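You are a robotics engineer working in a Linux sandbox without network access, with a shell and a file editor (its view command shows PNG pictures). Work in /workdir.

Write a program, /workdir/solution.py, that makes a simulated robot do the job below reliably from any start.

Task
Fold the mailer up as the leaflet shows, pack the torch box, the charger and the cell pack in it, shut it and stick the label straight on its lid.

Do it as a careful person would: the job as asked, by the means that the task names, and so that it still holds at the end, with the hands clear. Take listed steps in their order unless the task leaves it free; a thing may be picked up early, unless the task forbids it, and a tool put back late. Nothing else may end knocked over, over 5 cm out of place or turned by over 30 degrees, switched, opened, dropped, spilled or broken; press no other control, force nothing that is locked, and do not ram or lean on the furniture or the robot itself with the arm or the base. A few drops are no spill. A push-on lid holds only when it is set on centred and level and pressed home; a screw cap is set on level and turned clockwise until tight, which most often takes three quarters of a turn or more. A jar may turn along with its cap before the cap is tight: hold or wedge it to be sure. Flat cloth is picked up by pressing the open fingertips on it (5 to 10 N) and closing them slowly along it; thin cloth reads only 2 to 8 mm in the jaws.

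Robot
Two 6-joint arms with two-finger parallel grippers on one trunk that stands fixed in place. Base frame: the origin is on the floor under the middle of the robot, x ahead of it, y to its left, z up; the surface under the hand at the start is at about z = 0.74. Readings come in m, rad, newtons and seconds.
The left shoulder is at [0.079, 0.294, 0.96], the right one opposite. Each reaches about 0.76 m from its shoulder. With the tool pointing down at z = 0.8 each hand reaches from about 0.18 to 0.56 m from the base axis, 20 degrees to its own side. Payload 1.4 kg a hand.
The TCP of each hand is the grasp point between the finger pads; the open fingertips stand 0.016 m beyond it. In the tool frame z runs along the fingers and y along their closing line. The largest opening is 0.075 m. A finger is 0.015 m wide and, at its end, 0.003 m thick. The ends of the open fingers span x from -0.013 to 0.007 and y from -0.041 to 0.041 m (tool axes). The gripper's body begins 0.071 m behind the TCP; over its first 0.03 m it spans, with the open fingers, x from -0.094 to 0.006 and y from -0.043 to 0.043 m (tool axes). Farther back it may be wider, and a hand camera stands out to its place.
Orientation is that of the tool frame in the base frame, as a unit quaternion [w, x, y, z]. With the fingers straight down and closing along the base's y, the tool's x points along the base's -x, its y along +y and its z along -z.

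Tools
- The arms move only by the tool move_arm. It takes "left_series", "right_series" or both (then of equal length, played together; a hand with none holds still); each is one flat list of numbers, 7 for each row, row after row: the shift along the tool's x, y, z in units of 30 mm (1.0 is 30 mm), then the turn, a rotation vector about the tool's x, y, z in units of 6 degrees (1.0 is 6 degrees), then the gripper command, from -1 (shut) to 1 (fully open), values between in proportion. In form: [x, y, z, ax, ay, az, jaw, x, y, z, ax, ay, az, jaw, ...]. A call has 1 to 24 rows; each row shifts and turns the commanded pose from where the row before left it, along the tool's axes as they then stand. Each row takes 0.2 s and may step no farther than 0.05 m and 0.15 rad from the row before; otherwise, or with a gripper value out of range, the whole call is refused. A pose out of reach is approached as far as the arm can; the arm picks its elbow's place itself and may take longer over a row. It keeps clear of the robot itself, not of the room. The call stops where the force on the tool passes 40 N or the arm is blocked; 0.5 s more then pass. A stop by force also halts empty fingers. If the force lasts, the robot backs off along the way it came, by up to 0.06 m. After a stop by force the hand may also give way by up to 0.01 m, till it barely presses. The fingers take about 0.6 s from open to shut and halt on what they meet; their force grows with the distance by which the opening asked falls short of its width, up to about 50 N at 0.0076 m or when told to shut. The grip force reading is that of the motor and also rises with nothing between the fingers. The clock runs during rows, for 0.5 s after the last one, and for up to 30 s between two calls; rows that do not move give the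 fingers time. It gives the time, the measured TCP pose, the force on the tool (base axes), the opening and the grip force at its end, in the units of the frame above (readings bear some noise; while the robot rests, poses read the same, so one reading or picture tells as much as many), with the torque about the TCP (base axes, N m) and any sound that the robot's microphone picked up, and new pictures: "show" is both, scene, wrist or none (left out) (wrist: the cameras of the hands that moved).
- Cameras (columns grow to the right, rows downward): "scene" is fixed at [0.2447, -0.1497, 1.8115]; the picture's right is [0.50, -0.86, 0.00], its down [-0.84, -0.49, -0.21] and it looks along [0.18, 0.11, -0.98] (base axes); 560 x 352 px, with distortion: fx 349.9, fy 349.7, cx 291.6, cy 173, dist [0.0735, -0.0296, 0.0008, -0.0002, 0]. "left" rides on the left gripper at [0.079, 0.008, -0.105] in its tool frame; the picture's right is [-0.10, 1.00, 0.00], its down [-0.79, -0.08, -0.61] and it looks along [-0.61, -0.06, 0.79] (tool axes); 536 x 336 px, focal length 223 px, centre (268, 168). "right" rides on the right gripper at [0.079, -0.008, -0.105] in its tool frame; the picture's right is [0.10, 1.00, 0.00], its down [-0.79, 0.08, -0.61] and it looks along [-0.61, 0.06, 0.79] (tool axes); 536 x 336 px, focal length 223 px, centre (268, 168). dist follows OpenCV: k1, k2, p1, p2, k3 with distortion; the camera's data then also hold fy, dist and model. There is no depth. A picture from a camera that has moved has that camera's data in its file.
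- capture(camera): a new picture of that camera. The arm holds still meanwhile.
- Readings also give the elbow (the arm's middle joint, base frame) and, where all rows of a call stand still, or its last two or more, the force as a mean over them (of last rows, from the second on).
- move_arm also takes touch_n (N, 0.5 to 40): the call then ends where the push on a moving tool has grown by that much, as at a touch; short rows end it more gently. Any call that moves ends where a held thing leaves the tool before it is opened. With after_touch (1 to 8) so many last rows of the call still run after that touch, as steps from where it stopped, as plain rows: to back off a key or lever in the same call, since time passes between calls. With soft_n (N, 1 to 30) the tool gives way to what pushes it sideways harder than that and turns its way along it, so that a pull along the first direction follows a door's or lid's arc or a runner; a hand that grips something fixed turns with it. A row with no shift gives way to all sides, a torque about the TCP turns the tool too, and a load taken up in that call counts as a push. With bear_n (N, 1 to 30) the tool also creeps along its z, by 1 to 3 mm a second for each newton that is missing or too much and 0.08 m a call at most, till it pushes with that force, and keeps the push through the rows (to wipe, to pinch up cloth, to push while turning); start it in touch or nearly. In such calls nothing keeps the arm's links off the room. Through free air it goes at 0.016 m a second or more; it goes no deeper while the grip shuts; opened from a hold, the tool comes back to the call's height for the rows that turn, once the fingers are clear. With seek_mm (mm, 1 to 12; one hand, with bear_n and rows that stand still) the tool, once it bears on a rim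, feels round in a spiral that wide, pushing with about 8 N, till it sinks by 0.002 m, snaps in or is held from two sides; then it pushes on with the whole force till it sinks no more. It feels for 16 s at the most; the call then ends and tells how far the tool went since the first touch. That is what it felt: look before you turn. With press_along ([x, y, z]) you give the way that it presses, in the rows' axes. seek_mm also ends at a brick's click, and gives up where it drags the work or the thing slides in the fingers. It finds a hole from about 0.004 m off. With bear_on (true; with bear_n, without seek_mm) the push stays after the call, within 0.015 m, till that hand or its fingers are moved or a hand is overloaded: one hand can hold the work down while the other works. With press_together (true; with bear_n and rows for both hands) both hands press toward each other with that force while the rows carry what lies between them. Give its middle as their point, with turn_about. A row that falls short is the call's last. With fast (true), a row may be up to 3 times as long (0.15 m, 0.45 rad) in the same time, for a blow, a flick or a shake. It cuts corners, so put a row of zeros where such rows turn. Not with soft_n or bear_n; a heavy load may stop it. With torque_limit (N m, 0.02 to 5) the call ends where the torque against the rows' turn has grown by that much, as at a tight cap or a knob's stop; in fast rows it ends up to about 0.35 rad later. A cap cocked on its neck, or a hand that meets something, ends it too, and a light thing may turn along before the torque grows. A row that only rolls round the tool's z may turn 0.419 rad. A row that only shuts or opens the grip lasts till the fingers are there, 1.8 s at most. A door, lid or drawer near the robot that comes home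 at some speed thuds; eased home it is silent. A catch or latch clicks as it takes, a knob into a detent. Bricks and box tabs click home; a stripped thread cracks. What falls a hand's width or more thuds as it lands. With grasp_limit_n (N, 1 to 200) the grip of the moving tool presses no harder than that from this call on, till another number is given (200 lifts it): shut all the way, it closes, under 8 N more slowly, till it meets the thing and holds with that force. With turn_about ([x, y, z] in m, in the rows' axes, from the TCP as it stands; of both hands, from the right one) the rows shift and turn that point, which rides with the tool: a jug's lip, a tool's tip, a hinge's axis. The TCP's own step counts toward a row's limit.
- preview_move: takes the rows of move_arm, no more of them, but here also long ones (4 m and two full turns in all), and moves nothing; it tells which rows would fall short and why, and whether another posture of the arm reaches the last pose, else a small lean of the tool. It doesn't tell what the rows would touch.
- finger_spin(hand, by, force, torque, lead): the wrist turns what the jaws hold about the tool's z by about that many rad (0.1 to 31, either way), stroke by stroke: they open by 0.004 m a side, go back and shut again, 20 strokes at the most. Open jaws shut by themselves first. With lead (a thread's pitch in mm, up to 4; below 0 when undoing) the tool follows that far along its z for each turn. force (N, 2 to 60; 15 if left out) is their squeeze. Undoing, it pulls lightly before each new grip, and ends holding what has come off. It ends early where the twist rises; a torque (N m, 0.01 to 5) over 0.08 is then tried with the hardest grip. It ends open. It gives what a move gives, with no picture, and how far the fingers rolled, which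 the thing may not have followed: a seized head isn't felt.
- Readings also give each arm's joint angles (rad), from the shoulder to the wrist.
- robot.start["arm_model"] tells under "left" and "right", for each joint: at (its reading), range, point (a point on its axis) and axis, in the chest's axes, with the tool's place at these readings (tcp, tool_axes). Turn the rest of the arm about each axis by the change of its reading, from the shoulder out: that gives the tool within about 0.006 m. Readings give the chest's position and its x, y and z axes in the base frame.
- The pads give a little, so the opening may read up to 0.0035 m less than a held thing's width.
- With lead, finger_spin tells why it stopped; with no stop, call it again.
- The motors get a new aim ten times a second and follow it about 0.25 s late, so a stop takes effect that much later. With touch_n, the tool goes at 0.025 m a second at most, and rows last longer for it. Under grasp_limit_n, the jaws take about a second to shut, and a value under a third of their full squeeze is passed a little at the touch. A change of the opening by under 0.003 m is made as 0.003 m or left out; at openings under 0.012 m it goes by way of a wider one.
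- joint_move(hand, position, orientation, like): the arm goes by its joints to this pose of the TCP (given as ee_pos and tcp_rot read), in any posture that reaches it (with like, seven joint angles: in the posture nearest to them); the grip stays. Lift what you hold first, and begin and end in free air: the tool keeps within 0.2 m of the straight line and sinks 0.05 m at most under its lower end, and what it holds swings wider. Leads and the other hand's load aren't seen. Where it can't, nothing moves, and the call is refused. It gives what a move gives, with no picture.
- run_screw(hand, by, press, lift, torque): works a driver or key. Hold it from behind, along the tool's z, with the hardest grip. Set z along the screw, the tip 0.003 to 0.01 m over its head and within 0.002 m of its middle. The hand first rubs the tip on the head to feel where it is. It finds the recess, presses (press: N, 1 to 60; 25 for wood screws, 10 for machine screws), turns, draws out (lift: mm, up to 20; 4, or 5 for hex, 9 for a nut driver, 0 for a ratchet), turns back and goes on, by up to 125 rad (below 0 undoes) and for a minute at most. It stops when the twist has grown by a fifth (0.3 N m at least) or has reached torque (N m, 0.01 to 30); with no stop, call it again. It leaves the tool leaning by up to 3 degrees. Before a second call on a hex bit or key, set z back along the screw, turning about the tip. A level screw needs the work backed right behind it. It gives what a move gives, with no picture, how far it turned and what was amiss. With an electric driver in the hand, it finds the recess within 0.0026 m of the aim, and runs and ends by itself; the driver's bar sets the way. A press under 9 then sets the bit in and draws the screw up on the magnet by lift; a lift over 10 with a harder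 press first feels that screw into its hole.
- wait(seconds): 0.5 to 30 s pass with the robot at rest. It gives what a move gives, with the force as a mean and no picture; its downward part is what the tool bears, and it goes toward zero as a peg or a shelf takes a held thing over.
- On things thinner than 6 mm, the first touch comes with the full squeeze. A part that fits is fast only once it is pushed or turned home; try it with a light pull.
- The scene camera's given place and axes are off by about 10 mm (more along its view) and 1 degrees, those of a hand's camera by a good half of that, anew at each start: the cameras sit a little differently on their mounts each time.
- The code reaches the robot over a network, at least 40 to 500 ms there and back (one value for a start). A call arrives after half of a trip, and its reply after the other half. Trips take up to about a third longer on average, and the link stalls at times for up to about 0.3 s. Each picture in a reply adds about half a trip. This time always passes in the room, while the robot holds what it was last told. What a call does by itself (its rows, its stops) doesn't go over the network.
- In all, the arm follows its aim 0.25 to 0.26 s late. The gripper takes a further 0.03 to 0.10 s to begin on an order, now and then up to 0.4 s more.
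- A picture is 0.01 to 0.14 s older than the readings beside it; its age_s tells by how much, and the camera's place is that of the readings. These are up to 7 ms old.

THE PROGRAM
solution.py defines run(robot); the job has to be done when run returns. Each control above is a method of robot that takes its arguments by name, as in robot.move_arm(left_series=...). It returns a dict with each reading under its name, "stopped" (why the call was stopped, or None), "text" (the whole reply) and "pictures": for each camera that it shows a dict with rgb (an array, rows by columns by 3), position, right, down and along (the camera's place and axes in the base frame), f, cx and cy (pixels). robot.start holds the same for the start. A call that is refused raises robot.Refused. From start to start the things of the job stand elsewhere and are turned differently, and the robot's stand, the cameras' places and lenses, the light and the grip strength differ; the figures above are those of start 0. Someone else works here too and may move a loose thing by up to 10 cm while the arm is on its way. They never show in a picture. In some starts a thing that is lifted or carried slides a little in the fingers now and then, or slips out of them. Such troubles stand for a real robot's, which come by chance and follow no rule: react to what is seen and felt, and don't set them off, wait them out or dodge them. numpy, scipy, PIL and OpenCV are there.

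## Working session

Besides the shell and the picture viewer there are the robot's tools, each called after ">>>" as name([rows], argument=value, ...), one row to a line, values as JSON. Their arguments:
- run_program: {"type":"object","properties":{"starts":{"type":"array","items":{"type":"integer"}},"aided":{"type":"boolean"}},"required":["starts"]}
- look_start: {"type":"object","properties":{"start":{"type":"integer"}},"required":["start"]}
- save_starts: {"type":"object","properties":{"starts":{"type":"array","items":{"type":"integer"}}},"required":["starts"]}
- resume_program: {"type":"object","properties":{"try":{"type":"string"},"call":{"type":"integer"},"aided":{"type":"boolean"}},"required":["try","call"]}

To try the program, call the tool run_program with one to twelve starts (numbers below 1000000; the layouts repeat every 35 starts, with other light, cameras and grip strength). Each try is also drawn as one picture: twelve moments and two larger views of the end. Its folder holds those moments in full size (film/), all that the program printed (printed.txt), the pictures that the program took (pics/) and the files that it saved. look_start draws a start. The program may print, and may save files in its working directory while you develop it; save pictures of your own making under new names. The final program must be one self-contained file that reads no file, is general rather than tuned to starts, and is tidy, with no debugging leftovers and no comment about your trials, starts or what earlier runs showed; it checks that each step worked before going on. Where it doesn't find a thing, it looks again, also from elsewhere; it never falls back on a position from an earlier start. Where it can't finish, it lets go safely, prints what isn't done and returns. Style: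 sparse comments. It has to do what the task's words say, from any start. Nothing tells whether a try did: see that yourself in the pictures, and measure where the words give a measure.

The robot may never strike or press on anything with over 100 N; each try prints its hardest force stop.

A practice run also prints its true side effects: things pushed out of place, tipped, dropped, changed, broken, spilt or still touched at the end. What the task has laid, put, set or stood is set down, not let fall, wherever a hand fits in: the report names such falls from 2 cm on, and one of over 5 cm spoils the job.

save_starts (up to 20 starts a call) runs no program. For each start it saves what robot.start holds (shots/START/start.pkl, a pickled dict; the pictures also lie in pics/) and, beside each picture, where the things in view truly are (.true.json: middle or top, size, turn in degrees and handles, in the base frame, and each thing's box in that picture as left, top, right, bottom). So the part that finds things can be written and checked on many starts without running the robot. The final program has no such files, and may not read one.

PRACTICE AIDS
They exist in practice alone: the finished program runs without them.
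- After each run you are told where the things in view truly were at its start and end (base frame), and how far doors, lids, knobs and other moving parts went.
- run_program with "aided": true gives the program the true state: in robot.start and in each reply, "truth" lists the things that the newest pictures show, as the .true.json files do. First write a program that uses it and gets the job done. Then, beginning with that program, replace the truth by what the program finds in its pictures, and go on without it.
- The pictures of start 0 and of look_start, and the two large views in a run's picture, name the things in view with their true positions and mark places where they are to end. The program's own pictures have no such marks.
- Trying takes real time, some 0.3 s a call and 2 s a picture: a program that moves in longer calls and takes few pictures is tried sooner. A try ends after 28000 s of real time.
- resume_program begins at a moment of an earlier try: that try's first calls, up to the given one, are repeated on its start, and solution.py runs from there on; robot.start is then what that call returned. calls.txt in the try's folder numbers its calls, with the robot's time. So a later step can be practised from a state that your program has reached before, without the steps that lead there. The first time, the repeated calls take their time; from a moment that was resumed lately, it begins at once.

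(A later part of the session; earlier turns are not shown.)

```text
truly, at the start (base frame, m): mailer middle [0.335, 0.061, 0.741], turned -92.0 degrees; torch box middle [0.37, 0.479, 0.753], turned -96.0 degrees; mailer inside top [0.339, 0.061, 0.743], turned -92.0 degrees; charger middle [0.268, 0.321, 0.751], turned -28.0 degrees; cell pack middle [0.323, -0.251, 0.752], turned -175.0 degrees; label middle [0.483, -0.166, 0.815], turned -111.0 degrees; mailer right front ear middle [0.24, -0.059, 0.741], turned to -0.0 degrees (shut 90.0, open 0.0); mailer right outer wall middle [0.331, -0.069, 0.741], turned to 0.0 degrees (shut 90.0, open 0.0); mailer right wall top middle [0.33, -0.104, 0.741], turned to 0.0 degrees (shut 90.0, open 0.0); mailer right inner wall middle [0.329, -0.138, 0.741], turned to 0.0 degrees (shut 90.0, open 0.0); mailer front wall middle [0.242, 0.063, 0.741], turned to 0.0 degrees (shut 90.0, open 0.0); mailer right back ear middle [0.423, -0.064, 0.741], turned to 0.0 degrees (shut 90.0, open 0.0); mailer left wall top middle [0.339, 0.225, 0.741], turned to 0.0 degrees (shut 90.0, open 0.0); mailer left inner wall middle [0.34, 0.26, 0.741], turned to 0.0 degrees (shut 90.0, open 0.0); mailer left outer wall middle [0.338, 0.191, 0.741], turned to 0.0 degrees (shut 90.0, open 0.0); mailer back wall middle [0.428, 0.058, 0.741], turned to -0.0 degrees (shut 90.0, open 0.0)
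truly, at the end (base frame, m): mailer middle [0.335, 0.061, 0.741], turned -92.0 degrees; torch box middle [0.37, 0.479, 0.753], turned -96.0 degrees; mailer inside top [0.339, 0.061, 0.743], turned -92.0 degrees; charger middle [0.268, 0.321, 0.751], turned -28.0 degrees; cell pack middle [0.323, -0.251, 0.752], turned -175.0 degrees; label middle [0.469, -0.164, 0.875], turned -112.0 degrees; label feeder middle [0.516, -0.179, 0.777], turned -111.0 degrees; mailer right lid wing middle [0.517, -0.055, 0.741], turned to 0.0 degrees (shut 90.0, open 0.0); mailer right back ear middle [0.423, -0.064, 0.741], turned to 0.0 degrees (shut 90.0, open 0.0); mailer left inner wall middle [0.34, 0.26, 0.741], turned to 0.0 degrees (shut 90.0, open 0.0); mailer right inner wall middle [0.329, -0.138, 0.741], turned to 0.0 degrees (shut 90.0, open 0.0); mailer right wall top middle [0.33, -0.104, 0.741], turned to 0.0 degrees (shut 90.0, open 0.0); mailer right outer wall middle [0.331, -0.069, 0.741], turned to 0.0 degrees (shut 90.0, open 0.0); mailer left wall top middle [0.339, 0.225, 0.741], turned to 0.0 degrees (shut 90.0, open 0.0); mailer lid middle [0.519, 0.056, 0.741], turned to -0.0 degrees (shut 90.0, open 0.0); mailer back wall middle [0.428, 0.058, 0.741], turned to -0.0 degrees (shut 90.0, open 0.0)
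truly, parts that move: mailer right front ear turns from 90 (shut) to 0 (open) degrees: -0 at the start, -0 to -0 on the way, -0 at the end; mailer right outer wall turns from 90 (shut) to 0 (open) degrees: 0 at the start, 0 to 0 on the way, 0 at the end; mailer right wall top turns from 90 (shut) to 0 (open) degrees: 0 at the start, 0 to 0 on the way, 0 at the end; mailer right inner wall turns from 90 (shut) to 0 (open) degrees: 0 at the start, 0 to 0 on the way, 0 at the end; mailer front wall turns from 90 (shut) to 0 (open) degrees: 0 at the start, 0 to 0 on the way, 0 at the end; mailer right back ear turns from 90 (shut) to 0 (open) degrees: 0 at the start, 0 to 0 on the way, 0 at the end; mailer left wall top turns from 90 (shut) to 0 (open) degrees: 0 at the start, 0 to 0 on the way, 0 at the end; mailer left inner wall turns from 90 (shut) to 0 (open) degrees: 0 at the start, 0 to 0 on the way, 0 at the end

start 10: the program ran to its end; ended at 63 s after 37 calls; force stops 0; side effects: sp label is still touched; picture: runs/109_start10/film.png
truly, at the start (base frame, m): mailer middle [0.285, 0.095, 0.741], turned -91.0 degrees; torch box middle [0.4, 0.493, 0.753], turned 12.0 degrees; mailer inside top [0.289, 0.095, 0.743], turned -91.0 degrees; charger middle [0.52, 0.38, 0.751], turned -40.0 degrees; cell pack middle [0.265, -0.315, 0.752], turned 119.0 degrees; label middle [0.544, -0.272, 0.815], turned -62.0 degrees; mailer right wall top middle [0.282, -0.07, 0.741], turned to 0.0 degrees (shut 90.0, open 0.0); mailer right inner wall middle [0.282, -0.104, 0.741], turned to 0.0 degrees (shut 90.0, open 0.0); mailer right outer wall middle [0.283, -0.035, 0.741], turned to 0.0 degrees (shut 90.0, open 0.0); mailer right back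 ear middle [0.375, -0.029, 0.741], turned to 0.0 degrees (shut 90.0, open 0.0); mailer right front ear middle [0.191, -0.025, 0.741], turned to -0.0 degrees (shut 90.0, open 0.0); mailer right lid wing middle [0.469, -0.019, 0.741], turned to 0.0 degrees (shut 90.0, open 0.0); mailer back wall middle [0.379, 0.093, 0.741], turned to -0.0 degrees (shut 90.0, open 0.0); mailer left outer wall middle [0.288, 0.225, 0.741], turned to 0.0 degrees (shut 90.0, open 0.0); mailer left wall top middle [0.289, 0.26, 0.741], turned to 0.0 degrees (shut 90.0, open 0.0); mailer left front ear middle [0.196, 0.219, 0.741], turned to -0.0 degrees (shut 90.0, open 0.0)
truly, at the end (base frame, m): mailer middle [0.285, 0.095, 0.741], turned -91.0 degrees; torch box middle [0.4, 0.493, 0.753], turned 12.0 degrees; mailer inside top [0.289, 0.095, 0.743], turned -91.0 degrees; charger middle [0.52, 0.38, 0.751], turned -40.0 degrees; cell pack middle [0.265, -0.315, 0.752], turned 119.0 degrees; label middle [0.532, -0.28, 0.871], turned -62.0 degrees; label feeder middle [0.575, -0.256, 0.777], turned -62.0 degrees; mailer left inner wall middle [0.289, 0.294, 0.741], turned to 0.0 degrees (shut 90.0, open 0.0); mailer left wall top middle [0.289, 0.26, 0.741], turned to 0.0 degrees (shut 90.0, open 0.0); mailer left outer wall middle [0.288, 0.225, 0.741], turned to 0.0 degrees (shut 90.0, open 0.0); mailer left back ear middle [0.379, 0.216, 0.741], turned to 0.0 degrees (shut 90.0, open 0.0); mailer left front ear middle [0.196, 0.219, 0.741], turned to -0.0 degrees (shut 90.0, open 0.0); mailer right lid wing middle [0.469, -0.019, 0.741], turned to 0.0 degrees (shut 90.0, open 0.0); mailer left lid wing middle [0.473, 0.202, 0.741], turned to 0.0 degrees (shut 90.0, open 0.0);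 mailer right back ear middle [0.375, -0.029, 0.741], turned to 0.0 degrees (shut 90.0, open 0.0); mailer right inner wall middle [0.282, -0.104, 0.741], turned to 0.0 degrees (shut 90.0, open 0.0)
truly, parts that move: mailer right wall top turns from 90 (shut) to 0 (open) degrees: 0 at the start, 0 to 0 on the way, 0 at the end; mailer right inner wall turns from 90 (shut) to 0 (open) degrees: 0 at the start, 0 to 0 on the way, 0 at the end; mailer right outer wall turns from 90 (shut) to 0 (open) degrees: 0 at the start, 0 to 0 on the way, 0 at the end; mailer right back ear turns from 90 (shut) to 0 (open) degrees: 0 at the start, 0 to 0 on the way, 0 at the end; mailer right front ear turns from 90 (shut) to 0 (open) degrees: -0 at the start, -0 to -0 on the way, -0 at the end; mailer right lid wing turns from 90 (shut) to 0 (open) degrees: 0 at the start, 0 to 0 on the way, 0 at the end; mailer back wall turns from 90 (shut) to 0 (open) degrees: -0 at the start, -0 to -0 on the way, -0 at the end; mailer left outer wall turns from 90 (shut) to 0 (open) degrees: 0 at the start, 0 to 0 on the way, 0 at the end

start 11: the program ran to its end; ended at 54 s after 37 calls; force stops 0; side effects: sp label is still touched; picture: runs/109_start11/film.png
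truly, at the start (base frame, m): mailer middle [0.429, 0.041, 0.741], turned -9.0 degrees; torch box middle [0.506, 0.418, 0.753], turned -31.0 degrees; mailer inside top [0.43, 0.045, 0.743], turned -9.0 degrees; charger middle [0.261, 0.222, 0.751], turned -99.0 degrees; cell pack middle [0.256, -0.198, 0.752], turned -74.0 degrees; label middle [0.375, -0.282, 0.815], turned -53.0 degrees; mailer left front ear middle [0.294, -0.029, 0.741], turned to -0.0 degrees (shut 90.0, open 0.0); mailer front wall middle [0.414, -0.05, 0.741], turned to 0.0 degrees (shut 90.0, open 0.0); label feeder middle [0.403, -0.261, 0.777], turned -53.0 degrees; mailer left back ear middle [0.324, 0.152, 0.741], turned to 0.0 degrees (shut 90.0, open 0.0); mailer left lid wing middle [0.351, 0.242, 0.741], turned to 0.0 degrees (shut 90.0, open 0.0); mailer left wall top middle [0.267, 0.068, 0.741], turned to 0.0 degrees (shut 90.0, open 0.0); mailer left outer wall middle [0.301, 0.063, 0.741], turned to 0.0 degrees (shut 90.0, open 0.0); mailer left inner wall middle [0.233, 0.074, 0.741], turned to 0.0 degrees (shut 90.0, open 0.0); mailer back wall middle [0.445, 0.133, 0.741], turned to -0.0 degrees (shut 90.0, open 0.0); mailer right front ear middle [0.535, -0.069, 0.741], turned to -0.0 degrees (shut 90.0, open 0.0)
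truly, at the end (base frame, m): mailer middle [0.429, 0.041, 0.741], turned -9.0 degrees; torch box middle [0.506, 0.418, 0.753], turned -31.0 degrees; mailer inside top [0.43, 0.045, 0.743], turned -9.0 degrees; charger middle [0.261, 0.222, 0.751], turned -99.0 degrees; cell pack middle [0.256, -0.198, 0.752], turned -74.0 degrees; label middle [0.365, -0.297, 0.873], turned -52.0 degrees; label feeder middle [0.403, -0.261, 0.777], turned -53.0 degrees; mailer left lid wing middle [0.351, 0.242, 0.741], turned to 0.0 degrees (shut 90.0, open 0.0); mailer tuck flap middle [0.474, 0.31, 0.741], turned to -0.0 degrees (shut 90.0, open 0.0); mailer lid middle [0.46, 0.223, 0.741], turned to -0.0 degrees (shut 90.0, open 0.0); mailer front wall middle [0.414, -0.05, 0.741], turned to 0.0 degrees (shut 90.0, open 0.0); mailer left back ear middle [0.324, 0.152, 0.741], turned to 0.0 degrees (shut 90.0, open 0.0); mailer left front ear middle [0.294, -0.029, 0.741], turned to -0.0 degrees (shut 90.0, open 0.0); mailer right front ear middle [0.535, -0.069, 0.741], turned to -0.0 degrees (shut 90.0, open 0.0); mailer back wall middle [0.445, 0.133, 0.741], turned to -0.0 degrees (shut 90.0, open 0.0); black lead middle [0.324, 0.645, 0.743]
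truly, parts that move: mailer left front ear turns from 90 (shut) to 0 (open) degrees: -0 at the start, -0 to -0 on the way, -0 at the end; mailer front wall turns from 90 (shut) to 0 (open) degrees: 0 at the start, 0 to 0 on the way, 0 at the end; mailer left back ear turns from 90 (shut) to 0 (open) degrees: 0 at the start, 0 to 0 on the way, 0 at the end; mailer left lid wing turns from 90 (shut) to 0 (open) degrees: 0 at the start, 0 to 0 on the way, 0 at the end; mailer left wall top turns from 90 (shut) to 0 (open) degrees: 0 at the start, 0 to 0 on the way, 0 at the end; mailer left outer wall turns from 90 (shut) to 0 (open) degrees: 0 at the start, 0 to 0 on the way, 0 at the end; mailer left inner wall turns from 90 (shut) to 0 (open) degrees: 0 at the start, 0 to 0 on the way, 0 at the end; mailer back wall turns from 90 (shut) to 0 (open) degrees: -0 at the start, -0 to -0 on the way, -0 at the end

start 12: the program ran to its end; ended at 54 s after 35 calls; force stops 0; side effects: sp label is still touched; picture: runs/109_start12/film.png
truly, at the start (base frame, m): mailer middle [0.386, -0.015, 0.741], turned -125.0 degrees; torch box middle [0.362, 0.207, 0.753], turned 105.0 degrees; mailer inside top [0.39, -0.017, 0.743], turned -125.0 degrees; charger middle [0.484, 0.337, 0.751], turned 22.0 degrees; cell pack middle [0.343, -0.346, 0.752], turned -154.0 degrees; label middle [0.567, -0.434, 0.815], turned -69.0 degrees; mailer right back ear middle [0.392, -0.167, 0.741], turned to 0.0 degrees (shut 90.0, open 0.0); mailer right wall top middle [0.292, -0.15, 0.741], turned to 0.0 degrees (shut 90.0, open 0.0); mailer left front ear middle [0.381, 0.138, 0.741], turned to -0.0 degrees (shut 90.0, open 0.0); mailer right inner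 wall middle [0.273, -0.178, 0.741], turned to 0.0 degrees (shut 90.0, open 0.0); mailer right outer wall middle [0.312, -0.121, 0.741], turned to 0.0 degrees (shut 90.0, open 0.0); mailer front wall middle [0.31, 0.038, 0.741], turned to 0.0 degrees (shut 90.0, open 0.0); mailer right lid wing middle [0.476, -0.211, 0.741], turned to 0.0 degrees (shut 90.0, open 0.0); mailer left outer wall middle [0.46, 0.092, 0.741], turned to 0.0 degrees (shut 90.0, open 0.0); mailer right front ear middle [0.241, -0.063, 0.741], turned to -0.0 degrees (shut 90.0, open 0.0); mailer left wall top middle [0.48, 0.121, 0.741], turned to 0.0 degrees (shut 90.0, open 0.0)
truly, at the end (base frame, m): mailer middle [0.386, -0.015, 0.741], turned -125.0 degrees; torch box middle [0.362, 0.207, 0.753], turned 105.0 degrees; mailer inside top [0.39, -0.017, 0.743], turned -125.0 degrees; charger middle [0.484, 0.337, 0.751], turned 22.0 degrees; cell pack middle [0.343, -0.346, 0.752], turned -154.0 degrees; label middle [0.564, -0.441, 0.864], turned -72.0 degrees; label feeder middle [0.6, -0.421, 0.777], turned -69.0 degrees; black lead middle [0.374, 0.495, 0.743]; mailer right lid wing middle [0.476, -0.211, 0.741], turned to 0.0 degrees (shut 90.0, open 0.0); black plug middle [0.486, 0.467, 0.746], turned -90.0 degrees; mailer left front ear middle [0.381, 0.138, 0.741], turned to -0.0 degrees (shut 90.0, open 0.0); mailer tuck flap middle [0.61, -0.17, 0.741], turned to -0.0 degrees (shut 90.0, open 0.0); black plug middle [0.486, 0.523, 0.746], turned -90.0 degrees; mailer right back ear middle [0.392, -0.167, 0.741], turned to 0.0 degrees (shut 90.0, open 0.0); mailer lid middle [0.538, -0.12, 0.741], turned to -0.0 degrees (shut 90.0, open 0.0); mailer left inner wall middle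 [0.5, 0.149, 0.741], turned to 0.0 degrees (shut 90.0, open 0.0)
truly, parts that move: mailer right back ear turns from 90 (shut) to 0 (open) degrees: 0 at the start, 0 to 0 on the way, 0 at the end; mailer right wall top turns from 90 (shut) to 0 (open) degrees: 0 at the start, 0 to 0 on the way, 0 at the end; mailer left front ear turns from 90 (shut) to 0 (open) degrees: -0 at the start, -0 to -0 on the way, -0 at the end; mailer right inner wall turns from 90 (shut) to 0 (open) degrees: 0 at the start, 0 to 0 on the way, 0 at the end; mailer right outer wall turns from 90 (shut) to 0 (open) degrees: 0 at the start, 0 to 0 on the way, 0 at the end; mailer front wall turns from 90 (shut) to 0 (open) degrees: 0 at the start, 0 to 0 on the way, 0 at the end; mailer right lid wing turns from 90 (shut) to 0 (open) degrees: 0 at the start, 0 to 0 on the way, 0 at the end; mailer left outer wall turns from 90 (shut) to 0 (open) degrees: 0 at the start, 0 to 0 on the way, 0 at the end

start 17: the program ran to its end; ended at 63 s after 34 calls; force stops 0; side effects: sp label is still touched; picture: runs/109_start17/film.png
truly, at the start (base frame, m): mailer middle [0.375, 0.008, 0.741], turned -106.0 degrees; torch box middle [0.353, 0.31, 0.753], turned 34.0 degrees; mailer inside top [0.378, 0.007, 0.743], turned -106.0 degrees; charger middle [0.646, 0.305, 0.751], turned -141.0 degrees; cell pack middle [0.312, -0.443, 0.752], turned -22.0 degrees; label middle [0.475, -0.364, 0.815], turned -88.0 degrees; mailer right wall top middle [0.329, -0.151, 0.741], turned to 0.0 degrees (shut 90.0, open 0.0); mailer right inner wall middle [0.32, -0.184, 0.741], turned to 0.0 degrees (shut 90.0, open 0.0); mailer right outer wall middle [0.339, -0.117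, 0.741], turned to 0.0 degrees (shut 90.0, open 0.0); mailer right front ear middle [0.253, -0.085, 0.741], turned to -0.0 degrees (shut 90.0, open 0.0); mailer right back ear middle [0.429, -0.135, 0.741], turned to 0.0 degrees (shut 90.0, open 0.0); mailer front wall middle [0.285, 0.033, 0.741], turned to 0.0 degrees (shut 90.0, open 0.0); mailer left front ear middle [0.32, 0.151, 0.741], turned to -0.0 degrees (shut 90.0, open 0.0); mailer left outer wall middle [0.41, 0.133, 0.741], turned to 0.0 degrees (shut 90.0, open 0.0); mailer left wall top middle [0.42, 0.166, 0.741], turned to 0.0 degrees (shut 90.0, open 0.0); mailer back wall middle [0.464, -0.018, 0.741], turned to -0.0 degrees (shut 90.0, open 0.0)
truly, at the end (base frame, m): mailer middle [0.375, 0.008, 0.741], turned -106.0 degrees; torch box middle [0.353, 0.31, 0.753], turned 34.0 degrees; mailer inside top [0.378, 0.007, 0.743], turned -106.0 degrees; charger middle [0.646, 0.305, 0.751], turned -141.0 degrees; label middle [0.461, -0.368, 0.873], turned -87.0 degrees; label feeder middle [0.51, -0.362, 0.777], turned -88.0 degrees; mailer right lid wing middle [0.522, -0.149, 0.741], turned to 0.0 degrees (shut 90.0, open 0.0); mailer right back ear middle [0.429, -0.135, 0.741], turned to 0.0 degrees (shut 90.0, open 0.0); mailer right inner wall middle [0.32, -0.184, 0.741], turned to 0.0 degrees (shut 90.0, open 0.0); black lead middle [0.374, 0.545, 0.743]; mailer right wall top middle [0.329, -0.151, 0.741], turned to 0.0 degrees (shut 90.0, open 0.0); mailer left inner wall middle [0.429, 0.199, 0.741], turned to 0.0 degrees (shut 90.0, open 0.0); mailer left front ear middle [0.32, 0.151, 0.741], turned to -0.0 degrees (shut 90.0, open 0.0); mailer right outer wall middle [0.339, -0.117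, 0.741], turned to 0.0 degrees (shut 90.0, open 0.0); mailer left wall top middle [0.42, 0.166, 0.741], turned to 0.0 degrees (shut 90.0, open 0.0); mailer left outer wall middle [0.41, 0.133, 0.741], turned to 0.0 degrees (shut 90.0, open 0.0)
truly, parts that move: mailer right wall top turns from 90 (shut) to 0 (open) degrees: 0 at the start, 0 to 0 on the way, 0 at the end; mailer right inner wall turns from 90 (shut) to 0 (open) degrees: 0 at the start, 0 to 0 on the way, 0 at the end; mailer right outer wall turns from 90 (shut) to 0 (open) degrees: 0 at the start, 0 to 0 on the way, 0 at the end; mailer right front ear turns from 90 (shut) to 0 (open) degrees: -0 at the start, -0 to -0 on the way, -0 at the end; mailer right back ear turns from 90 (shut) to 0 (open) degrees: 0 at the start, 0 to 0 on the way, 0 at the end; mailer front wall turns from 90 (shut) to 0 (open) degrees: 0 at the start, 0 to 0 on the way, 0 at the end; mailer left front ear turns from 90 (shut) to 0 (open) degrees: -0 at the start, -0 to -0 on the way, -0 at the end; mailer left outer wall turns from 90 (shut) to 0 (open) degrees: 0 at the start, 0 to 0 on the way, 0 at the end

start 30: the program ran to its end; ended at 63 s after 35 calls; force stops 0; side effects: sp label is still touched; picture: runs/109_start30/film.png
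truly, at the start (base frame, m): mailer middle [0.409, 0.148, 0.741], turned -97.0 degrees; torch box middle [0.331, 0.424, 0.753], turned -79.0 degrees; mailer inside top [0.413, 0.148, 0.743], turned -97.0 degrees; charger middle [0.572, 0.35, 0.751], turned 95.0 degrees; cell pack middle [0.336, -0.206, 0.752], turned 104.0 degrees; label middle [0.587, -0.102, 0.815], turned -101.0 degrees; mailer left front ear middle [0.332, 0.28, 0.741], turned to -0.0 degrees (shut 90.0, open 0.0); mailer left outer wall middle [0.424, 0.277, 0.741], turned to 0.0 degrees (shut 90.0, open 0.0); mailer right front ear middle [0.304, 0.037, 0.741], turned to -0.0 degrees (shut 90.0, open 0.0); mailer left wall top middle [0.428, 0.312, 0.741], turned to 0.0 degrees (shut 90.0, open 0.0); mailer front wall middle [0.317, 0.159, 0.741], turned to 0.0 degrees (shut 90.0, open 0.0); mailer left inner wall middle [0.432, 0.346, 0.741], turned to 0.0 degrees (shut 90.0, open 0.0); mailer right inner wall middle [0.386, -0.05, 0.741], turned to 0.0 degrees (shut 90.0, open 0.0); mailer right wall top middle [0.39, -0.016, 0.741], turned to 0.0 degrees (shut 90.0, open 0.0); mailer right outer wall middle [0.394, 0.019, 0.741], turned to 0.0 degrees (shut 90.0, open 0.0); mailer left back ear middle [0.514, 0.259, 0.741], turned to 0.0 degrees (shut 90.0, open 0.0)
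truly, at the end (base frame, m): mailer middle [0.409, 0.148, 0.741], turned -97.0 degrees; torch box middle [0.331, 0.424, 0.753], turned -79.0 degrees; mailer inside top [0.413, 0.148, 0.743], turned -97.0 degrees; charger middle [0.572, 0.35, 0.751], turned 95.0 degrees; cell pack middle [0.336, -0.206, 0.752], turned 104.0 degrees; label middle [0.577, -0.1, 0.877], turned -99.0 degrees; label feeder middle [0.62, -0.111, 0.777], turned -99.0 degrees; mailer right lid wing middle [0.581, 0.017, 0.741], turned to 0.0 degrees (shut 90.0, open 0.0); mailer right back ear middle [0.486, 0.016, 0.741], turned to 0.0 degrees (shut 90.0, open 0.0); mailer left front ear middle [0.332, 0.28, 0.741], turned to -0.0 degrees (shut 90.0, open 0.0); mailer left inner wall middle [0.432, 0.346, 0.741], turned to 0.0 degrees (shut 90.0, open 0.0); mailer left wall top middle [0.428, 0.312, 0.741], turned to 0.0 degrees (shut 90.0, open 0.0); mailer left outer wall middle [0.424, 0.277, 0.741], turned to 0.0 degrees (shut 90.0, open 0.0); mailer right inner wall middle [0.386, -0.05, 0.741], turned to 0.0 degrees (shut 90.0, open 0.0); mailer right wall top middle [0.39, -0.016, 0.741], turned to 0.0 degrees (shut 90.0, open 0.0); mailer lid middle [0.592, 0.127, 0.741], turned to -0.0 degrees (shut 90.0, open 0.0)
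truly, parts that move: mailer left front ear turns from 90 (shut) to 0 (open) degrees: -0 at the start, -0 to -0 on the way, -0 at the end; mailer left outer wall turns from 90 (shut) to 0 (open) degrees: 0 at the start, 0 to 0 on the way, 0 at the end; mailer right front ear turns from 90 (shut) to 0 (open) degrees: -0 at the start, -0 to -0 on the way, -0 at the end; mailer left wall top turns from 90 (shut) to 0 (open) degrees: 0 at the start, 0 to 0 on the way, 0 at the end; mailer front wall turns from 90 (shut) to 0 (open) degrees: 0 at the start, 0 to 0 on the way, 0 at the end; mailer left inner wall turns from 90 (shut) to 0 (open) degrees: 0 at the start, 0 to 0 on the way, 0 at the end; mailer right inner wall turns from 90 (shut) to 0 (open) degrees: 0 at the start, 0 to 0 on the way, 0 at the end; mailer right wall top turns from 90 (shut) to 0 (open) degrees: 0 at the start, 0 to 0 on the way, 0 at the end
```

```bash
cd /workdir; for s in 10 7 12 1; do echo "-- $s"; grep -E "label \(|under|bent|shut|turn|up (4|8|12|16|20|30|50|80) |stopped|short" runs/109_start$s/log.txt | sed 's/in tool/T/; s/ OLD//' | cut -c1-115; done; for s in 2 4 6 8 9 11 17 30; do echo "-- $s $(grep 'label (' runs/109_start$s/log.txt | cut -c1-40)";  grep -E "up .* tilt ([2-9][0-9])" runs/109_start$s/log.txt | head -1 | cut -c1-100; grep " end" runs/109_start$s/log.txt | cut -c1-110; done
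```

```text
-- 10
#10 label (-1, 0) 25 88 0.0308 | = (285 95 -91)
#18 under tip -31 -25.6 6.3 F 0 -1 1 w37.0 c -0 0 0 T 34 -5 42 tilt 0 yaw 0 z [-1, 1] 
#19 bent tip -30 -24.4 22.7 F 0 0 -1 w37.0 c -0 0 5 T 34 6 45 tilt 0 yaw 0 z [-1, 10] 
#20 shut tip -30 -31.2 9.6 F -1 -2 3 w0.0 c 0 1 7 T 34 -11 46 tilt 0 yaw 0 z [-1, 14] 
#22 turn 56.5 tip -31 -25.0 17.4 F 0 1 1 w0.0 c 3 5 13 T 37 -22 36 tilt 0 yaw 0 z [-1, 27] 
#23 turn 88.0 tip -32 -16.6 19.9 F 0 -2 0 w0.0 c 3 6 16 T 38 -22 21 tilt 0 yaw 0 z [-1, 33] 
#24 up 4 tip -32 -16.9 20.8 F -0 -3 -1 w0.0 c 3 6 16 T 38 -23 21 tilt 0 yaw 0 z [-1, 33] 
#25 up 8 tip -32 -17.1 22.4 F 0 -2 -0 w0.0 c 3 6 16 T 38 -23 23 tilt 1 yaw 0 z [-1, 33] 
#26 up 12 tip -32 -16.8 27.2 F -0 -1 0 w0.0 c 3 6 19 T 38 -22 25 tilt 10 yaw 0 z [-1, 38] 
#27 up 16 tip -32 -16.6 29.8 F 0 -0 -0 w0.0 c 4 6 20 T 39 -22 26 tilt 15 yaw 0 z [-1, 40] 
#28 up 20 tip -31 -16.4 34.2 F 1 1 -1 w0.0 c 5 7 22 T 39 -22 29 tilt 17 yaw 0 z [0, 44] 
#30 up 30 tip -31 -15.8 43.6 F 1 0 -0 w0.0 c 5 7 27 T 39 -21 33 tilt 25 yaw 0 z [0, 53] 
#32 up 50 tip -32 -15.8 62.8 F 1 1 -1 w0.0 c 4 3 36 T 39 -18 43 tilt 44 yaw -1 z [0, 73] 
#34 up 80 tip -32 -15.2 93.8 F 0 -0 -0 w0.0 c 1 -14 56 T 37 1 54 tilt 87 yaw 0 z [8, 105] 
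-- 7
#10 label (-1, 10) 35 72 0.02596 | = (445 86 -103)
#17 under tip -31 -16.8 4.4 F 0 -1 1 w42.0 c 0 0 0 T 36 -6 26 tilt 0 yaw 0 z [-1, 1] 
#18 bent tip -31 -12.7 21.6 F 0 -0 -1 w42.0 c -0 1 7 T 37 4 30 tilt 0 yaw 0 z [-1, 14] 
#19 shut tip -30 -24.3 10.6 F -0 1 0 w0.0 c -0 1 9 T 36 -13 32 tilt 0 yaw 0 z [-1, 19] 
#21 turn 53.5 tip -30 -20.7 13.3 F 0 0 1 w0.0 c -0 1 13 T 35 -17 24 tilt 0 yaw 0 z [-1, 26] 
#22 turn 72.0 tip -31 -15.9 15.7 F 1 -6 -1 w0.0 c -0 1 15 T 35 -16 16 tilt 0 yaw 0 z [-1, 31] 
#23 up 4 tip -30 -16.2 16.7 F 1 -3 -1 w0.0 c 1 1 15 T 35 -16 17 tilt 0 yaw 0 z [-1, 31] 
#24 up 8 tip -30 -16.7 17.9 F -1 -3 -1 w0.0 c 1 1 15 T 35 -16 19 tilt 0 yaw 0 z [-1, 31] 
#25 up 12 tip -31 -16.9 18.5 F 2 -7 -3 w0.0 c 1 1 15 T 36 -16 19 tilt 0 yaw 0 z [-1, 31] 
#26 up 16 tip -30 -16.7 19.3 F -0 -1 -6 w0.0 c 1 1 15 T 35 -16 20 tilt 0 yaw 0 z [-1, 31] 
#27 up 20 tip -31 -16.7 20.0 F 1 4 -6 w0.0 c 1 1 15 T 36 -15 20 tilt 0 yaw 0 z [-1, 31] 
#29 up 30 tip -30 -17.0 20.5 F 0 -0 -11 w0.0 c 1 1 15 T 35 -16 21 tilt 0 yaw 0 z [-1, 31] 
#31 up 50 tip -30 -18.2 22.0 F 1 0 -15 w0.0 c 2 -1 15 T 36 -15 21 tilt 0 yaw 0 z [-1, 31] 
#33 up 80 tip -30 -19.7 35.7 F 0 4 -16 w0.0 c 1 -3 24 T 37 -13 25 tilt 6 yaw 1 z [5, 44] 
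-- 12
#10 label (-1, -20) 35 88 0.01435 | = (386 -15 -125)
#16 under tip -29 -22.6 3.8 F -0 -1 1 w42.0 c 0 0 0 T 23 -10 45 tilt 0 yaw 0 z [-1, 1] 
#17 bent tip -29 -18.5 24.3 F -0 1 -1 w42.0 c 0 1 7 T 22 3 50 tilt 0 yaw 0 z [-1, 15] 
#18 shut tip -28 -32.1 13.2 F -4 -8 6 w0.2 c -0 2 9 T 18 -16 54 tilt 0 yaw 0 z [-1, 19] 
#20 turn 61.5 tip -28 -25.3 19.3 F -1 -2 1 w0.2 c 1 5 14 T 24 -24 44 tilt 0 yaw 0 z [-1, 28] 
#21 turn 88.0 tip -29 -16.7 21.3 F -1 -3 -0 w0.2 c 1 5 16 T 28 -22 32 tilt 0 yaw 0 z [-1, 32] 
#22 up 4 tip -28 -16.6 22.1 F -0 -2 -1 w0.2 c 1 5 16 T 28 -22 33 tilt 0 yaw 0 z [-1, 32] 
#23 up 8 tip -28 -17.0 22.9 F 1 -1 -4 w0.2 c 1 5 16 T 27 -22 33 tilt 0 yaw 0 z [-1, 32] 
#24 up 12 tip -29 -16.6 23.3 F -1 -2 -1 w0.2 c 1 5 16 T 28 -21 34 tilt 0 yaw 0 z [-1, 32] 
#25 up 16 tip -29 -16.9 24.0 F 1 -0 -5 w0.2 c 1 5 16 T 28 -22 34 tilt 0 yaw 0 z [-1, 32] 
#26 up 20 tip -29 -16.8 24.5 F -0 -0 -2 w0.2 c 1 5 16 T 28 -22 35 tilt 0 yaw 0 z [-1, 33] 
#28 up 30 tip -30 -16.7 28.1 F -1 0 -2 w0.2 c 1 5 16 T 28 -22 38 tilt 0 yaw 0 z [-1, 33] 
#30 up 50 tip -30 -13.4 65.3 F -1 -1 -0 w0.0 c 7 5 32 T 27 -17 60 tilt 36 yaw -4 z [0, 64] 
#32 up 80 tip -30 -13.4 93.5 F -0 -2 -2 w0.0 c 6 -6 48 T 22 -6 71 tilt 71 yaw -4 z [0, 97] 
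-- 1
#10 label (-1, 0) 45 88 0.0308 | = (411 55 -83)
#24 under tip -30 -17.5 0.1 F 0 0 -1 w48.0 c 0 -0 0 T 34 -11 27 tilt 0 yaw 0 z [-1, 1] 
#25 bent tip -30 -13.6 22.5 F -1 -4 1 w48.0 c 0 2 7 T 35 1 37 tilt 0 yaw 0 z [-1, 15] 
#26 shut tip -28 -25.7 13.7 F -2 -2 3 w0.0 c 1 4 11 T 33 -18 38 tilt 0 yaw 0 z [-1, 23] 
#28 turn 66.5 tip -29 -20.1 16.9 F -0 -0 1 w0.0 c 1 4 14 T 34 -20 28 tilt 0 yaw 0 z [-1, 30] 
#29 turn 88.0 tip -29 -14.4 18.1 F 1 -2 2 w0.0 c 1 4 16 T 33 -18 19 tilt 0 yaw 0 z [-1, 32] 
#30 up 4 tip -29 -14.8 18.4 F 1 -2 -4 w0.0 c 1 4 16 T 33 -18 19 tilt 0 yaw 0 z [-1, 32] 
#31 up 8 tip -29 -15.5 19.0 F 1 -1 -6 w0.0 c 1 4 16 T 33 -19 19 tilt 0 yaw 0 z [-1, 32] 
#32 up 12 tip -29 -16.0 19.4 F 1 -1 -8 w0.0 c 1 4 16 T 33 -19 20 tilt 0 yaw 0 z [-1, 32] 
#33 up 16 tip -29 -16.0 19.6 F 2 -1 -10 w0.0 c 1 4 16 T 34 -19 20 tilt 0 yaw 0 z [-1, 32] 
#34 up 20 tip -29 -15.7 20.0 F 0 -3 -11 w0.0 c 1 4 16 T 33 -19 20 tilt 0 yaw 0 z [-1, 32] 
#36 up 30 tip -29 -13.4 24.6 F 2 1 -13 w0.0 c 1 6 19 T 34 -18 22 tilt 2 yaw 0 z [1, 36] 
#38 up 50 tip -32 -13.2 63.4 F -0 -0 -1 w0.0 c 4 0 34 T 40 -10 45 tilt 40 yaw -2 z [0, 69] 
#40 up 80 tip -32 -12.7 93.7 F -0 2 0 w0.0 c 6 -15 55 T 41 5 54 tilt 91 yaw 2 z [1, 109] 
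-- 2 #13 label (-1, 10) 35 88 0.033 | = (336 
#29 up 20 tip -29 -15.4 33.3 F 3 -2 -0 w0.0 c 6 3 21 in tool 40 -18 23 tilt 21 yaw 0 z [-1, 44] 
#38 end tip -29 -14.9 94.7 F 4 -3 -2 w0.0 c 5 -14 59 in tool 42 1 46 tilt 88 yaw 0 z [7, 111] 
-- 4 #13 label (-1, 10) 35 88 0.033 | = (496 
#30 up 20 tip -32 -18.5 33.0 F -0 -0 -1 w0.0 c 2 4 22 in tool 38 -22 22 tilt 22 yaw 0 z [-1, 45] 
#39 end tip -32 -19.2 94.3 F 1 -2 -1 w0.0 c 3 -17 58 in tool 43 -1 46 tilt 89 yaw 1 z [9, 107] 
-- 6 #10 label (1, 0) 35 72 0.022 | = (436 -7
#29 up 25 tip 27 -21.2 35.5 F 1 1 0 w0.0 c -5 3 21 in tool 35 19 38 tilt 21 yaw 0 z [-1, 42] 
#37 end tip 28 -21.5 97.1 F -8 -4 -3 w0.0 c -0 -13 58 in tool 31 -4 56 tilt 76 yaw 2 z [10, 105] 
-- 8 #10 label (1, -10) 72 88 0.02201 | = (30
#24 up 16 tip 24 -19.8 30.8 F -0 1 -2 w0.0 c -3 0 21 in tool 27 20 31 tilt 20 yaw 0 z [-1, 43] 
#34 end tip 27 -16.8 94.4 F 1 1 -1 w0.0 c 3 -13 58 in tool 20 2 56 tilt 88 yaw 1 z [10, 106] 
-- 9 #13 label (-1, 10) 35 88 0.033 | = (335 
#29 up 20 tip -30 -17.3 32.6 F -1 1 -0 w0.0 c 6 2 22 in tool 39 -20 22 tilt 22 yaw 0 z [-1, 44] 
#38 end tip -31 -16.6 95.5 F 0 -1 -1 w0.0 c 3 -14 60 in tool 42 -2 46 tilt 88 yaw -1 z [11, 110] 
-- 11 #13 label (-1, -10) 72 88 0.02651 | = (4
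#29 up 25 tip -31 -17.0 40.4 F -0 -1 -1 w0.0 c 8 8 24 in tool 38 -24 40 tilt 33 yaw -0 z [-1, 49] 
#37 end tip -31 -17.6 94.2 F 1 1 -1 w0.0 c 6 -17 58 in tool 33 1 58 tilt 89 yaw 1 z [4, 112] 
-- 17 #10 label (-1, 10) 35 88 0.033 | = (375 
#25 up 20 tip -34 -17.3 33.9 F 0 -1 -1 w0.0 c 1 -0 22 in tool 40 -17 22 tilt 24 yaw 0 z [0, 45] 
#34 end tip -34 -16.3 94.0 F -0 -2 -0 w0.0 c 4 -14 58 in tool 47 -0 45 tilt 89 yaw 1 z [8, 109] 
-- 30 #10 label (-1, 30) 35 80 0.02728 | = (40
#30 up 50 tip -29 -21.3 43.9 F -1 1 -2 w0.0 c 6 1 26 in tool 45 -18 17 tilt 25 yaw 2 z [0, 53] 
#35 end tip -35 -18.7 100.1 F -1 0 0 w0.0 c -0 -10 62 in tool 53 1 32 tilt 82 yaw 2 z [15, 110] 
```

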